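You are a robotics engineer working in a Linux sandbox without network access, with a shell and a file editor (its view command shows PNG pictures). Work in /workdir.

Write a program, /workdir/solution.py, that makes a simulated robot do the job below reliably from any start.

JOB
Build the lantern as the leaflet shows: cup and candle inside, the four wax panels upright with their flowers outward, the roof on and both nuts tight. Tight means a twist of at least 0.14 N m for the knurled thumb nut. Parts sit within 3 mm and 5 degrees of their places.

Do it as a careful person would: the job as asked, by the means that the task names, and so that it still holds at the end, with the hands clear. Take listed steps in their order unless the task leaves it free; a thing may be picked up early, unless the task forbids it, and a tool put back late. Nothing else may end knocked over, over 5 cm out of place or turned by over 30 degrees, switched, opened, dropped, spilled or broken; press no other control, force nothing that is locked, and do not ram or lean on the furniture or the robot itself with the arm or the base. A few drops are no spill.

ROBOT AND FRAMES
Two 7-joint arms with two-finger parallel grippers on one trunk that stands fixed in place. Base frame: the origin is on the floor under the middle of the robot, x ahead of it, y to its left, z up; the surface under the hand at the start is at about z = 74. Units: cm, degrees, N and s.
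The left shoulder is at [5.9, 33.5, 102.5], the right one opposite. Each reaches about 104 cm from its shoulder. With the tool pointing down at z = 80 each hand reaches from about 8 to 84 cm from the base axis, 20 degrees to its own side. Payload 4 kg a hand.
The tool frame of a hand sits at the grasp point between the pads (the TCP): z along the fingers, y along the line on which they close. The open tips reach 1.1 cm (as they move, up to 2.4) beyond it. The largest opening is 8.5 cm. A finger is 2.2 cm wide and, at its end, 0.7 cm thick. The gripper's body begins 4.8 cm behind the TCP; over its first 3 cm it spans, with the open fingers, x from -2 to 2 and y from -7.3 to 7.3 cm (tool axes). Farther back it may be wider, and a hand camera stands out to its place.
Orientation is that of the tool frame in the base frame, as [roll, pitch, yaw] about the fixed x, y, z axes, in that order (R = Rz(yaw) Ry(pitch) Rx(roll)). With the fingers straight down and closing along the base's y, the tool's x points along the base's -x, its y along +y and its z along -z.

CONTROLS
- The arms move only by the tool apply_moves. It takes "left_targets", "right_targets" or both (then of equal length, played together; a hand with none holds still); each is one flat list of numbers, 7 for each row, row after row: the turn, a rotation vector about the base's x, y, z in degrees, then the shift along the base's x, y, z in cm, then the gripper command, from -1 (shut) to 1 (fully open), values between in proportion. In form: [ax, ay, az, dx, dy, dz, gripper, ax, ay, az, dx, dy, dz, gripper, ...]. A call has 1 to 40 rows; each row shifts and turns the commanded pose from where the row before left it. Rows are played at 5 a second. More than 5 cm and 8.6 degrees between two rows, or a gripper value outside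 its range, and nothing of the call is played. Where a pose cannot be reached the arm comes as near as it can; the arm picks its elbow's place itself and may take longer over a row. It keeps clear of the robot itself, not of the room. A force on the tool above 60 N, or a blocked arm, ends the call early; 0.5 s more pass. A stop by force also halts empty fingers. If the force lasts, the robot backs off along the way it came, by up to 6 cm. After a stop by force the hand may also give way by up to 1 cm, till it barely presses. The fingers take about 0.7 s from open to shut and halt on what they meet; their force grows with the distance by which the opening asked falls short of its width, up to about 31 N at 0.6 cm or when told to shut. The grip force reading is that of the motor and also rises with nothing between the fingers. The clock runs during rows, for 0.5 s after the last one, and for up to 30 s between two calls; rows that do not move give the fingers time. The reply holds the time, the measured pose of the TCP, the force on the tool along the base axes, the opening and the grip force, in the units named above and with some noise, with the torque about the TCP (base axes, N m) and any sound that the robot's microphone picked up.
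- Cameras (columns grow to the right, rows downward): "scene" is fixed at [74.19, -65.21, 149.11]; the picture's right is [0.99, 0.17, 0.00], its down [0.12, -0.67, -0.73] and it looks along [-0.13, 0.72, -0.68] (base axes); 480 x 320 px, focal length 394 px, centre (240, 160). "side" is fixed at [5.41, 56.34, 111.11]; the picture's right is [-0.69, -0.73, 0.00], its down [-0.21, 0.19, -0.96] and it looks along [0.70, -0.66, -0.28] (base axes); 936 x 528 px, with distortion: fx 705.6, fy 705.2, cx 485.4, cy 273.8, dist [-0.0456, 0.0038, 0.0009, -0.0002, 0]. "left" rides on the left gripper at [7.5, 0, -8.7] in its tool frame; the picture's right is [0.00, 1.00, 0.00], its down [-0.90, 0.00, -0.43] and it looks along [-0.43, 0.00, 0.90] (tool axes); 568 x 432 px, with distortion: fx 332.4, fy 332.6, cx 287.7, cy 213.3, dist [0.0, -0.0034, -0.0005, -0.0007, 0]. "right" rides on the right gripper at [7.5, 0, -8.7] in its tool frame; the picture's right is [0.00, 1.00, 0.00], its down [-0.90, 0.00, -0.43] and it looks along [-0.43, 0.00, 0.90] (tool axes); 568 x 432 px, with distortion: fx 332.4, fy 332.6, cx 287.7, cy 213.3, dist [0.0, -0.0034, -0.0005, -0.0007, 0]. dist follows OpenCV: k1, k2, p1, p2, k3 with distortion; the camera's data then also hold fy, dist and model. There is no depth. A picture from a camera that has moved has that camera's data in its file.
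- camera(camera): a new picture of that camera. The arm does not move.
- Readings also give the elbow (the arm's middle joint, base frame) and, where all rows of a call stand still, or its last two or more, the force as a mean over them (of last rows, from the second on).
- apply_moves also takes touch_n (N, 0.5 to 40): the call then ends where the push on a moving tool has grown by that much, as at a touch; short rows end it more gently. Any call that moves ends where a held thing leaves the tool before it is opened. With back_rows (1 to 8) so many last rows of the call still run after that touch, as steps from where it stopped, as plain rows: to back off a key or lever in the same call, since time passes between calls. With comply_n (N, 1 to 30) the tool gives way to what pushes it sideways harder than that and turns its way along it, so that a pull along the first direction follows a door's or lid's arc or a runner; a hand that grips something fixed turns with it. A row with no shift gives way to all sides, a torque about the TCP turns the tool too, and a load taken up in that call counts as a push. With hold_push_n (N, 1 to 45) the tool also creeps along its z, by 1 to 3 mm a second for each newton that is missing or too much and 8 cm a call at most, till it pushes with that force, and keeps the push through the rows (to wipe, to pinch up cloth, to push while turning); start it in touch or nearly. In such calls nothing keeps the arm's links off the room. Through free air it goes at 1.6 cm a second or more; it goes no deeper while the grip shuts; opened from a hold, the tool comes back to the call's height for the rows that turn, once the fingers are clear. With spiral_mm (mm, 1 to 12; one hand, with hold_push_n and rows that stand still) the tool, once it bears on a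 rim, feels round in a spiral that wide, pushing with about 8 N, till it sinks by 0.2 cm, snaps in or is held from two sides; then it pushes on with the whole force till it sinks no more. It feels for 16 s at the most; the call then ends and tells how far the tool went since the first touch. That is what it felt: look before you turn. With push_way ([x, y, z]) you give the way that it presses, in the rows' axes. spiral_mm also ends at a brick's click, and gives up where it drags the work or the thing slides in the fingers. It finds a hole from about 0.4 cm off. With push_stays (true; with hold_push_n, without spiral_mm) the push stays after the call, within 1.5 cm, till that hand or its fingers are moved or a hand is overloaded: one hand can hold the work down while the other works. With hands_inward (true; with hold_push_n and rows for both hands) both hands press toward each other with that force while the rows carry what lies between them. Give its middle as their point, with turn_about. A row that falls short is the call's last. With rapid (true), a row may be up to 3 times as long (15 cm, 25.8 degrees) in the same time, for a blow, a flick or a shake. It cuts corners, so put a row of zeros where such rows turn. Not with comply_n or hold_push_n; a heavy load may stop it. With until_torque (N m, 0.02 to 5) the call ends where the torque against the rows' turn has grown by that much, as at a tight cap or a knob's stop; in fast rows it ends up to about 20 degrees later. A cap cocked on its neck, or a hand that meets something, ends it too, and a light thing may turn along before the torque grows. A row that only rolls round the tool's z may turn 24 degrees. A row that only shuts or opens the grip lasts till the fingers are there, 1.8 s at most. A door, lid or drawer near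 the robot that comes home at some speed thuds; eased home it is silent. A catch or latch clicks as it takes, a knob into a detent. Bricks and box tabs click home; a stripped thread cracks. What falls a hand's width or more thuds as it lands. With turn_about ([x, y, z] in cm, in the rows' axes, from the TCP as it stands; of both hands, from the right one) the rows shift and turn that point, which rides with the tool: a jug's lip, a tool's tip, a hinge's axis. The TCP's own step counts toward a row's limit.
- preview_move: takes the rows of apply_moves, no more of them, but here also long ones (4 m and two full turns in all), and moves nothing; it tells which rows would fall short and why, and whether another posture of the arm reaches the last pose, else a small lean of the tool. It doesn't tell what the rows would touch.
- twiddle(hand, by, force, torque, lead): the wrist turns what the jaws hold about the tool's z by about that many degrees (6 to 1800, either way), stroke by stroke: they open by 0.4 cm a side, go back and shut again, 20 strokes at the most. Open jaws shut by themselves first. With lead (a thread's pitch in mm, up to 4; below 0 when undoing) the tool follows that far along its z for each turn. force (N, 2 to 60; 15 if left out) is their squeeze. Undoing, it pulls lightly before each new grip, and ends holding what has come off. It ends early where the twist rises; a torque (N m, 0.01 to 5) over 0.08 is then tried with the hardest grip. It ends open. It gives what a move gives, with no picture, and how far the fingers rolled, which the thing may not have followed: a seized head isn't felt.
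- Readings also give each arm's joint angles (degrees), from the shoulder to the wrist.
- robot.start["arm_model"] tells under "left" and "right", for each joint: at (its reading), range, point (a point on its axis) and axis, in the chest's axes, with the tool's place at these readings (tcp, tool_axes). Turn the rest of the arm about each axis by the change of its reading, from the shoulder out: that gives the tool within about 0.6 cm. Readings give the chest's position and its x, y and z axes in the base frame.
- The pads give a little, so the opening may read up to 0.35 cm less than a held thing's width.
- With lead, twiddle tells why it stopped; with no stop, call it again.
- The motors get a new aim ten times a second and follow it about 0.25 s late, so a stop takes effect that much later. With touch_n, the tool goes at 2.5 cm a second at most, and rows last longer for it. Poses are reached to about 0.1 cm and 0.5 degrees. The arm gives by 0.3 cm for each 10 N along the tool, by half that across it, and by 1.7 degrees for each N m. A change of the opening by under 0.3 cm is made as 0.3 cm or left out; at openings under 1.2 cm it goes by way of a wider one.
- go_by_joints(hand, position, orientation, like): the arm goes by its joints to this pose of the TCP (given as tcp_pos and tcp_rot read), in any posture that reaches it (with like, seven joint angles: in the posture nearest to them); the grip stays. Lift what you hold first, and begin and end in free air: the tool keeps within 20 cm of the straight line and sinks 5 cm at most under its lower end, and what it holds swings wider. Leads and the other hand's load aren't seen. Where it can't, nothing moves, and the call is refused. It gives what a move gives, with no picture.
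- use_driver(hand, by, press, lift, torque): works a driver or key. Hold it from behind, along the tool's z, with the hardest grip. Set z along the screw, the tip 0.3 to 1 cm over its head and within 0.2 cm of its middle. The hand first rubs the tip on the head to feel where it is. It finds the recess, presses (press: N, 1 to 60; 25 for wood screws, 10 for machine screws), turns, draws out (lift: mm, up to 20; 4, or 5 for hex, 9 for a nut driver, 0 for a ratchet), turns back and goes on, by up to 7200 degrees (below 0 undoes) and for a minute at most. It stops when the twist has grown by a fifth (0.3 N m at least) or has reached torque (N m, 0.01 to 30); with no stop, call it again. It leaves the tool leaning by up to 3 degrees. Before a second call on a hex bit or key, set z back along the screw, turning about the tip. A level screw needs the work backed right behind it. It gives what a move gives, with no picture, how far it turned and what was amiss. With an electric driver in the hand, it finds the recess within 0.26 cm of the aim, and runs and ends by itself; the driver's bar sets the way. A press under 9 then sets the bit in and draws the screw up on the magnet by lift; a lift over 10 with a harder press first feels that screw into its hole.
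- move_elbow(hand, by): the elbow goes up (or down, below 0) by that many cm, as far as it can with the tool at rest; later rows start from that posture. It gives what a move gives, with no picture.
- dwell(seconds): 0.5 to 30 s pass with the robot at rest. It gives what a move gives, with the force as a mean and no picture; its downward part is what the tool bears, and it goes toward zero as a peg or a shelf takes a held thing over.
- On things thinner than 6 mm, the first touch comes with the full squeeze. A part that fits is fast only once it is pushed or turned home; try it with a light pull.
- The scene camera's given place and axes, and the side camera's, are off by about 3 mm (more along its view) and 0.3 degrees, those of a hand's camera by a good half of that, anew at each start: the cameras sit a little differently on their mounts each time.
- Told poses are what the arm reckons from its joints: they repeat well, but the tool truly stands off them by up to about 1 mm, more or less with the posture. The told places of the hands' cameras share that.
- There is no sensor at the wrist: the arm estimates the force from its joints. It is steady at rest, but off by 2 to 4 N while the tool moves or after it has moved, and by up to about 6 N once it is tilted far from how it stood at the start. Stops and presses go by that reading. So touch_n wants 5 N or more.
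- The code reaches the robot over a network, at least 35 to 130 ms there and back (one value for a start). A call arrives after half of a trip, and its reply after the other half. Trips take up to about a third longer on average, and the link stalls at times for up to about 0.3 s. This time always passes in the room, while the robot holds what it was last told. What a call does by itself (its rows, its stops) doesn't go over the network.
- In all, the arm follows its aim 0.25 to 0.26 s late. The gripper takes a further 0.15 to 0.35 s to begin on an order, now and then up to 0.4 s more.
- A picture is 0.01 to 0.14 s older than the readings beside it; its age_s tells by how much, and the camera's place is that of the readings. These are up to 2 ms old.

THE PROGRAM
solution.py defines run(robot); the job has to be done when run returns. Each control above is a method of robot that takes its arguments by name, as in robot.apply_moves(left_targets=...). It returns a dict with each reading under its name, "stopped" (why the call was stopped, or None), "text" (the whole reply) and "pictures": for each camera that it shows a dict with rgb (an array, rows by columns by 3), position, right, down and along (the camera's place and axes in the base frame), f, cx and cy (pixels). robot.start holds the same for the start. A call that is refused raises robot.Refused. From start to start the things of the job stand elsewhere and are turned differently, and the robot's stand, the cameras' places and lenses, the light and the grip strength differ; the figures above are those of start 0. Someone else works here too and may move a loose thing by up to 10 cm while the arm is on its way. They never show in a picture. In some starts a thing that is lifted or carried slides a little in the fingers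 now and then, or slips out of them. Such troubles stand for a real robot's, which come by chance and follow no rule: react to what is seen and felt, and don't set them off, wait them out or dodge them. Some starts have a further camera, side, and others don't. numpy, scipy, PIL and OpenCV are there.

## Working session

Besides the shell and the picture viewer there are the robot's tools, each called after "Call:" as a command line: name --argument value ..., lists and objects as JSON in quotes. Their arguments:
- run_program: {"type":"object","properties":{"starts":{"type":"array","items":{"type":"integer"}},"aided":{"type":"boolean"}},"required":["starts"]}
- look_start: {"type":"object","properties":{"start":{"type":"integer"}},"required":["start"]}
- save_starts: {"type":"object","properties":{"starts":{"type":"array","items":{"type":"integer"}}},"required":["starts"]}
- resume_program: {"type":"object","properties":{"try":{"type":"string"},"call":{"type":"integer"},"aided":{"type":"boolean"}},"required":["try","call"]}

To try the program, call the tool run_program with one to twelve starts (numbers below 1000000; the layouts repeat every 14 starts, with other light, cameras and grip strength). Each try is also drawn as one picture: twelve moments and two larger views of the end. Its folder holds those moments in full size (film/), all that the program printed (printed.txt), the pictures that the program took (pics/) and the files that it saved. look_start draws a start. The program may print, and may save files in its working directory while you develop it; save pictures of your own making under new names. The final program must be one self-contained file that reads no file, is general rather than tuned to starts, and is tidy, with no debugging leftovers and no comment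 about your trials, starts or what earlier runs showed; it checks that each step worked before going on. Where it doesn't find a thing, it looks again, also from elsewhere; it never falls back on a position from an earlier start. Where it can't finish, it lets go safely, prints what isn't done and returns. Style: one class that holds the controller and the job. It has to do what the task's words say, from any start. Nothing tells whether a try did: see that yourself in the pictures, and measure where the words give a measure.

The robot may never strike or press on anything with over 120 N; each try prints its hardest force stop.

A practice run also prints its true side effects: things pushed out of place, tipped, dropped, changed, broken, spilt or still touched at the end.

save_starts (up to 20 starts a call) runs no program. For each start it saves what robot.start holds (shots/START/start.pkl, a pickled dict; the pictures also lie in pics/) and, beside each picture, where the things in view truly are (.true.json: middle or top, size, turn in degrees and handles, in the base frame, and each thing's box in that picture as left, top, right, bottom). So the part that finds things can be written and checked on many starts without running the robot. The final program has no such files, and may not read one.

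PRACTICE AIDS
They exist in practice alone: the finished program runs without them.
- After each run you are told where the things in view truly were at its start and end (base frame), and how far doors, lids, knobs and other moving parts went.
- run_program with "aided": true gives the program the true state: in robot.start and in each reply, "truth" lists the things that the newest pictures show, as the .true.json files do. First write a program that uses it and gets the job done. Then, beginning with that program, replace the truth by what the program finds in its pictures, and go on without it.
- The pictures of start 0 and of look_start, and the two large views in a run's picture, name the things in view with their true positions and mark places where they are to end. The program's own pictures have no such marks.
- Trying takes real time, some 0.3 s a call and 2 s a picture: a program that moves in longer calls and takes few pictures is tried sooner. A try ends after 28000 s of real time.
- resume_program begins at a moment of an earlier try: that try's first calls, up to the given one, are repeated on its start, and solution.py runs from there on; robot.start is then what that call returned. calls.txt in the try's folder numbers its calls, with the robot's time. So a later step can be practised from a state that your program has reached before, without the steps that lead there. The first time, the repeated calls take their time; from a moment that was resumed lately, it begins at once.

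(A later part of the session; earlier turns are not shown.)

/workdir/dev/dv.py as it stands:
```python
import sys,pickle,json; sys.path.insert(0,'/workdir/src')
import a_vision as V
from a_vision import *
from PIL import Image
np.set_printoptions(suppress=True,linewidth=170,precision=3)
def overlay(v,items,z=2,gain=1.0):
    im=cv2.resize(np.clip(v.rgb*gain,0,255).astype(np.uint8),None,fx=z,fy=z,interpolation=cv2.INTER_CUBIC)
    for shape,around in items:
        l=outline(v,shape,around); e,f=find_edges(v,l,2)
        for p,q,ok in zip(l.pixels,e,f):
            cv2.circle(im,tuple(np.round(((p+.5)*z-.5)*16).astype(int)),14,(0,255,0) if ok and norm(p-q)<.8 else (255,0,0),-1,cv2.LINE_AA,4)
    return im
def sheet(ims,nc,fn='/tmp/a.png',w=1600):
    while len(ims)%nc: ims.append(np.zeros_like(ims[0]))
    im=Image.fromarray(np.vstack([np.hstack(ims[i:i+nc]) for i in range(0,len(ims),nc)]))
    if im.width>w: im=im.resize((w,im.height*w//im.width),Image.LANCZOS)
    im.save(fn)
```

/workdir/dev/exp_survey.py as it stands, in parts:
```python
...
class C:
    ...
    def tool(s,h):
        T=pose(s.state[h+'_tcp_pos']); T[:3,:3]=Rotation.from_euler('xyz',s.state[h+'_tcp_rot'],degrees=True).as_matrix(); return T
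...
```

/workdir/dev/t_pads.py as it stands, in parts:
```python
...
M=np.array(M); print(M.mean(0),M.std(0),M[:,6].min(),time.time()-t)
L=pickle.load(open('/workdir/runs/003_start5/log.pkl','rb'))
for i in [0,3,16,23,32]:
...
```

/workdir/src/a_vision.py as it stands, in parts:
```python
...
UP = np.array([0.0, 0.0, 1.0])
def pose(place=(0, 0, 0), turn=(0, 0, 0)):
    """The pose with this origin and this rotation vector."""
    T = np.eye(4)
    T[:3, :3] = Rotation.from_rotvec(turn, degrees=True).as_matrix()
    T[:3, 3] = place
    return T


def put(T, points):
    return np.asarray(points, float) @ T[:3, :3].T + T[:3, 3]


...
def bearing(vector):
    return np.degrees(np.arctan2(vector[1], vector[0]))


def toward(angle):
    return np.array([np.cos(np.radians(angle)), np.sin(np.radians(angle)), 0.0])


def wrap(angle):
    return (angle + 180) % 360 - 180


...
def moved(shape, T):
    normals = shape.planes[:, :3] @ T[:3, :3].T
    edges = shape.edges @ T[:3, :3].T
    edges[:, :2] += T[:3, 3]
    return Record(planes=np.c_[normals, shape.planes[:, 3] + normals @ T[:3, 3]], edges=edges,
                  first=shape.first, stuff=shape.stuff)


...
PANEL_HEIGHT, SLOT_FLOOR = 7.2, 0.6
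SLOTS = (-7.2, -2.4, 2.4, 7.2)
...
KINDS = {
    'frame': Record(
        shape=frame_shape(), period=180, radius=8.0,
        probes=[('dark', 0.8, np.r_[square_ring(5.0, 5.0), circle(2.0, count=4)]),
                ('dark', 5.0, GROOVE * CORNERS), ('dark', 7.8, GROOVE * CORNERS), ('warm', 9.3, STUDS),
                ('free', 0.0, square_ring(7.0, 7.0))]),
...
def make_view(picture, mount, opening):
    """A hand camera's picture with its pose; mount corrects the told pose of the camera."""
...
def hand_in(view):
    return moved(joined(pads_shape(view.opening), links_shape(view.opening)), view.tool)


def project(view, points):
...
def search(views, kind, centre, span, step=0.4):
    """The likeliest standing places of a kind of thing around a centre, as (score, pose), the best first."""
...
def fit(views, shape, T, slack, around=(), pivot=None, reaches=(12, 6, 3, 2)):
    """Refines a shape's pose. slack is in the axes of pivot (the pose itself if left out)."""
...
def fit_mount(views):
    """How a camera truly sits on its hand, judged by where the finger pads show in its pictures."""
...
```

```bash
cd /workdir
cat > dev/truth.py <<'E'
import json,pickle,glob,numpy as np
SH={'lantern frame':'frame','candle cup':'cup','votive candle':'candle','flower wax panel':'panel','lantern roof':'roof','knurled thumb nut':'nut','slotted panel block':'block','lantern leaflet':'leaflet'}
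def layout(l):
    T={}
    for s in [l]+[k for k in range(100,120) if k%14==l]:
        for f in glob.glob(f'/workdir/shots/{s}/pics/*.true.json'):
            for th in json.load(open(f))['things']: T[(SH[th['name']],tuple(np.round(th['centre'][:2])))]=th
    if l<12:
        for h,n,st,p in pickle.load(open(f'/workdir/runs/006_start{l}/log.pkl','rb')):
            tr=st.get('truth') or []
            for th in (tr['things'] if isinstance(tr,dict) else tr): T[(SH[th['name']],tuple(np.round(th['centre'][:2])))]=th
    return [(k[0],np.array(v['centre']),v['yaw']) for k,v in T.items()]
if __name__=='__main__':
    A={l:layout(l) for l in range(14)}; pickle.dump(A,open('/workdir/dev/layouts.pkl','wb'))
    for l,v in A.items(): print(l,len(v),[(c,y) for k,c,y in v if k=='leaflet'])
E
python dev/truth.py
cat > dev/t_search.py <<'E'
from dv import *
import time
A=pickle.load(open('/workdir/dev/layouts.pkl','rb'))
for l in map(int,sys.argv[1:]):
    L=pickle.load(open(f'/workdir/runs/006_start{l}/log.pkl','rb'))
    views=[]
    for h in ('left','right'):
        raw=[(p,st[h+'_gripper_width']) for hh,n,st,p in L if hh==h]
        m,sup=fit_mount([make_view(p,np.eye(4),w) for p,w in raw])
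        views+=[make_view(p,m,w) for p,w in raw]
    t=time.time(); print('layout',l)
    for kind in ['frame','block','roof','cup','candle','nut','leaflet']:
        out=[]
        for sc,T in search(views,kind,(66,0),46)[:3 if kind=='nut' else 2]:
            tr=[(c,y) for k,c,y in A[l] if k==kind]
            if kind=='leaflet': tr=[(c-9.65*toward(y+90),y) for c,y in tr]
            d=min([(norm(T[:2,3]-c[:2]),abs(wrap((bearing(T[:3,0])-y)*360/(KINDS[kind].period or 1e9)))*(KINDS[kind].period)/360) for c,y in tr]+[(99,0)])
            out.append(f'{sc:.2f}({d[0]:.1f},{d[1]:.0f})')
        print(' ',kind,*out,end=';')
    print(' t=%.1f'%(time.time()-t))
    if len(sys.argv)==2: sheet([np.clip(v.rgb,0,255).astype(np.uint8) for v in views],3,w=1400)
E
cd dev && python t_search.py 0 1 2 3 4 5 6 7 8 9 10 11 && python t_search.py 7 >/dev/null
```

```text
0 12 [(array([80.9, 29.8, 87.3]), -40.0)]
1 12 [(array([89.6, 14.3, 87.3]), -42.0)]
2 12 [(array([89.9, 16.9, 87.3]), -41.0)]
3 12 [(array([84. , 20.3, 87.3]), -50.0)]
4 12 [(array([91.1, 24.5, 87.3]), -43.0)]
5 12 [(array([86.3, 10.6, 87.3]), -41.0)]
6 12 [(array([78.9, 19.3, 87.3]), -45.0)]
7 12 [(array([94. , 29.1, 87.3]), -49.0)]
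8 12 [(array([88.8, 24.3, 87.3]), -48.0)]
9 12 [(array([80.1, 18. , 87.3]), -39.0)]
10 12 [(array([86.7, 27.8, 87.3]), -52.0)]
11 12 [(array([77.1, 25.7, 87.3]), -51.0)]
12 12 [(array([81.4, 30.2, 87.3]), -51.0)]
13 12 [(array([82.6, 24.5, 87.3]), -50.0)]
layout 0
  frame 0.91(0.2,0) 0.57(4.6,40);  block 0.84(0.1,0) 0.60(8.5,0);  roof 0.92(0.2,3) 0.50(23.3,12);  cup 0.98(0.2,0) 0.63(1.8,0);  candle 0.97(0.1,0) 0.63(1.9,0);  nut 0.93(0.2,0) 0.92(0.2,0) 0.71(14.7,0);  leaflet 0.99(0.6,1) 0.83(20.1,86); t=1.1
layout 1
  frame 0.91(0.1,1) 0.55(4.9,44);  block 0.90(0.2,3) 0.60(6.7,88);  roof 0.92(0.1,3) 0.49(72.3,13);  cup 0.98(0.2,0) 0.64(1.8,0);  candle 0.98(0.1,0) 0.62(1.9,0);  nut 0.92(0.1,0) 0.92(0.2,0) 0.69(10.4,0);  leaflet 1.01(0.6,0) 0.81(20.5,87); t=1.1
layout 2
  frame 0.93(0.1,0) 0.64(11.8,40);  block 0.85(0.3,1) 0.60(6.8,84);  roof 0.91(0.2,1) 0.48(51.7,34);  cup 0.99(0.1,0) 0.60(2.0,0);  candle 0.98(0.1,0) 0.61(1.9,0);  nut 0.93(0.1,0) 0.85(0.1,0) 0.70(9.1,0);  leaflet 1.02(0.0,1) 0.80(30.9,82); t=1.0
layout 3
  frame 0.89(0.0,3) 0.57(4.9,42);  block 0.80(0.0,2) 0.56(6.5,87);  roof 0.90(0.1,1) 0.49(62.8,4);  cup 0.93(0.1,0) 0.66(2.1,0);  candle 0.98(0.3,0) 0.63(1.8,0);  nut 0.88(0.2,0) 0.86(0.1,0) 0.68(32.8,0);  leaflet 1.02(0.6,1) 0.81(29.6,88); t=1.0
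layout 4
  frame 0.86(0.1,2) 0.55(5.0,42);  block 0.87(0.2,2) 0.61(8.7,2);  roof 0.92(0.1,0) 0.47(71.5,5);  cup 0.99(0.1,0) 0.61(1.9,0);  candle 0.98(0.2,0) 0.61(1.9,0);  nut 0.93(0.2,0) 0.92(0.2,0) 0.71(13.9,0);  leaflet 1.00(0.2,2) 0.79(13.2,20); t=0.9
layout 5
  frame 0.90(0.2,1) 0.54(36.5,76);  block 0.86(0.1,2) 0.60(8.0,7);  roof 0.89(0.2,2) 0.48(67.1,32);  cup 0.99(0.2,0) 0.64(2.0,0);  candle 1.00(0.1,0) 0.60(1.9,0);  nut 0.92(0.1,0) 0.89(0.3,0) 0.71(18.1,0);  leaflet 1.01(0.4,1) 0.83(29.1,94); t=0.9
layout 6
  frame 0.87(0.3,2) 0.55(4.8,42);  block 0.83(0.1,2) 0.58(6.4,83);  roof 0.94(0.3,0) 0.49(57.5,35);  cup 0.90(0.2,0) 0.65(2.2,0);  candle 0.99(0.1,0) 0.59(2.1,0);  nut 0.91(0.2,0) 0.90(0.3,0) 0.67(10.3,0);  leaflet 1.01(0.3,0) 0.89(21.3,90); t=1.0
layout 7
  frame 0.91(0.3,2) 0.56(44.9,83);  block 0.86(0.2,0) 0.60(8.7,0);  roof 0.90(0.1,1) 0.48(73.7,1);  cup 0.98(0.2,0) 0.65(1.8,0);  candle 0.98(0.1,0) 0.59(1.9,0);  nut 0.92(0.3,0) 0.91(0.1,0) 0.71(11.0,0);  leaflet 1.00(0.3,1) 0.75(23.8,89); t=0.9
layout 8
  frame 0.90(0.3,2) 0.57(8.7,88);  block 0.84(0.2,2) 0.64(8.9,3);  roof 0.91(0.1,3) 0.48(64.5,42);  cup 0.99(0.2,0) 0.62(1.8,0);  candle 0.98(0.1,0) 0.64(1.9,0);  nut 0.93(0.2,0) 0.93(0.2,0) 0.71(20.5,0);  leaflet 1.01(0.7,0) 0.77(28.2,96); t=1.0
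layout 9
  frame 0.92(0.2,3) 0.60(9.0,88);  block 0.86(0.0,3) 0.60(6.4,88);  roof 0.93(0.1,0) 0.49(59.4,0);  cup 0.99(0.2,0) 0.60(1.8,0);  candle 0.99(0.1,0) 0.59(1.9,0);  nut 0.92(0.1,0) 0.92(0.1,0) 0.70(5.6,0);  leaflet 1.02(0.4,0) 0.80(15.0,36); t=0.9
layout 10
  frame 0.87(0.2,1) 0.58(41.1,39);  block 0.85(0.3,2) 0.60(8.7,3);  roof 0.86(0.4,4) 0.48(76.2,11);  cup 0.97(0.1,0) 0.60(1.9,0);  candle 0.98(0.2,0) 0.62(1.8,0);  nut 0.91(0.1,0) 0.90(0.2,0) 0.70(13.2,0);  leaflet 1.01(0.6,2) 0.80(21.2,92); t=0.9
layout 11
  frame 0.91(0.1,1) 0.58(7.5,69);  block 0.84(0.1,1) 0.60(6.7,84);  roof 0.93(0.1,2) 0.49(64.6,33);  cup 0.99(0.1,0) 0.62(1.9,0);  candle 0.99(0.2,0) 0.61(2.1,0);  nut 0.92(0.1,0) 0.92(0.2,0) 0.70(9.7,0);  leaflet 1.01(0.6,0) 0.80(28.9,93); t=1.0
```

View /tmp/a.png

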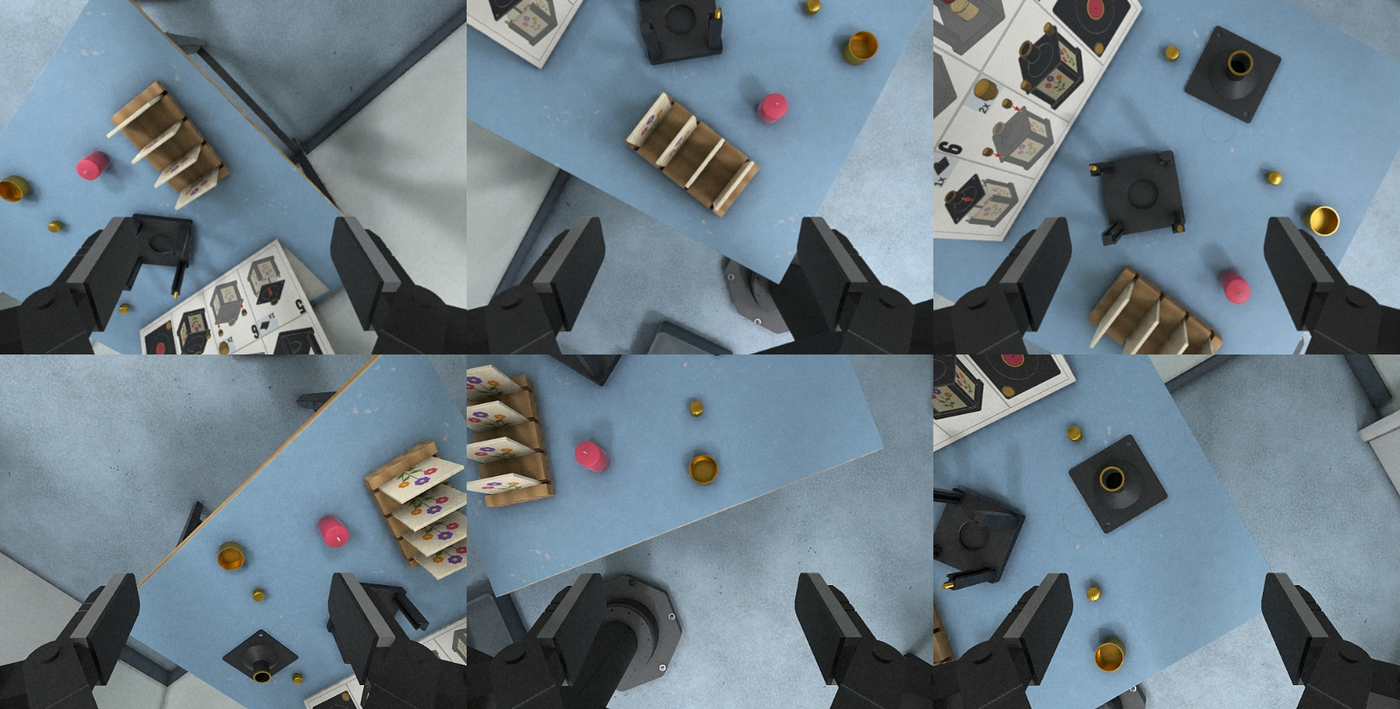

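```bash
cd /workdir/dev && cat > t_fit.py <<'E'
from dv import *
import time
A=pickle.load(open('/workdir/dev/layouts.pkl','rb'))
E={}
for l in map(int,sys.argv[1:]):
    L=pickle.load(open(f'/workdir/runs/006_start{l}/log.pkl','rb'))
    views=[]
    for h in ('left','right'):
        raw=[(p,st[h+'_gripper_width']) for hh,n,st,p in L if hh==h]
        m,sup=fit_mount([make_view(p,np.eye(4),w) for p,w in raw])
        views+=[make_view(p,m,w) for p,w in raw]
    found=[]
    for kind in ['leaflet','frame','block','roof','cup','candle','nut']:
        for sc,T in search(views,kind,(66,0),46)[:2 if kind=='nut' else 1]:
            found.append((kind,T))
            if kind=='block': found+=[('panel',T@pose((0,y,SLOT_FLOOR))) for y in SLOTS]
    for i,(kind,T) in enumerate(found):
        if kind=='leaflet': continue
        around=[moved(KINDS[k].shape,U) for j,(k,U) in enumerate(found) if j!=i and norm(U[:3,3]-T[:3,3])<12+KINDS[k].radius]
        t=time.time(); f=fit(views,KINDS[kind].shape,T,[1,1,.01,0,0,5 if KINDS[kind].period else 0],around,reaches=(8,4,2))
        c,y=min([(c,y) for k,c,y in A[l] if k==kind],key=lambda q:norm(q[0][:2]-T[:2,3]))
        per=KINDS[kind].period or 1e-9
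        E.setdefault(kind,[]).append([*(f.T[:2,3]-c[:2]),(bearing(f.T[:3,0])-y+per/2)%per-per/2,f.support,f.count,time.time()-t])
        found[i]=(kind,f.T)
for k,v in E.items():
    v=np.array(v); print(k,'rms',np.sqrt((v[:,:3]**2).mean(0)),'max',abs(v[:,:3]).max(0),'sup',v[:,3].mean().round(2),v[:,3].min().round(2),'n',v[:,4].min(),'t',v[:,5].mean().round(2))
E
python t_fit.py 0 1 2 3 4 5 6 7 8 9 10 11
cat > t_close.py <<'E'
from dv import *
A=pickle.load(open('/workdir/dev/layouts.pkl','rb'))
L=pickle.load(open('/workdir/runs/003_start5/log.pkl','rb'))
D=pose([0.13,-0.142,-0.096],[0.164,-0.035,0.012])
ims=[]
for i,kind in [(1,'frame'),(23,'roof'),(31,'cup'),(31,'candle'),(32,'nut'),(20,'frame')]:
    v=make_view(L[i][1]['pictures']['right'],D,8.53)
    c,y=min([(c,y) for k,c,y in A[5] if k==kind],key=lambda q:norm(q[0][:2]-v.tool[:2,3]))
    f=fit([v],KINDS[kind].shape,pose((*c[:2],74),y*UP),[1,1,.3,0,0,5 if KINDS[kind].period else 0])
    print(kind,f.T[:3,3]-[*c[:2],74],bearing(f.T[:3,0])-y,round(f.support,2),f.count)
    z=2 if kind in('frame','roof') else 4
    im=overlay(v,[(moved(KINDS[kind].shape,f.T),[hand_in(v)])],z,1.3)
    u,w=(project(v,put(f.T,[0,0,4 if kind=='frame' else 1.5]))*z).astype(int)
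    im=np.pad(im,((400,400),(400,400),(0,0))); ims.append(im[w+400-300:w+400+300,u+400-300:u+400+300])
sheet(ims,3,w=1500)
E
python t_close.py
```

```text
frame rms [0.08  0.063 0.455] max [0.138 0.106 0.874] sup 0.73 0.53 n 653.0 t 0.28
block rms [0.076 0.078 0.253] max [0.168 0.12  0.602] sup 0.64 0.47 n 622.0 t 0.14
panel rms [0.093 0.069 0.58 ] max [0.244 0.16  2.091] sup 0.78 0.54 n 83.0 t 0.07
roof rms [0.116 0.078 0.333] max [0.236 0.168 0.531] sup 0.8 0.58 n 301.0 t 0.11
cup rms [0.08  0.101 0.   ] max [0.149 0.198 0.   ] sup 0.53 0.34 n 70.0 t 0.07
candle rms [0.074 0.1   0.   ] max [0.127 0.151 0.   ] sup 0.66 0.45 n 144.0 t 0.07
nut rms [0.093 0.086 0.   ] max [0.193 0.192 0.   ] sup 0.77 0.43 n 40.0 t 0.08
frame [ 0.042 -0.06  -0.031] -0.22780522663506986 0.91 437
roof [ 0.108 -0.037 -0.027] -0.15382361041204717 0.95 461
cup [ 0.197 -0.114 -0.045] 4.511093720793724e-10 0.89 114
candle [ 0.309 -0.078 -0.155] 1.4851053720121854e-09 0.9 90
nut [ 0.002 -0.106  0.098] -3.456079866737127e-11 0.97 99
frame [ 0.133  0.026 -0.08 ] -0.5196493993470881 0.92 378
```

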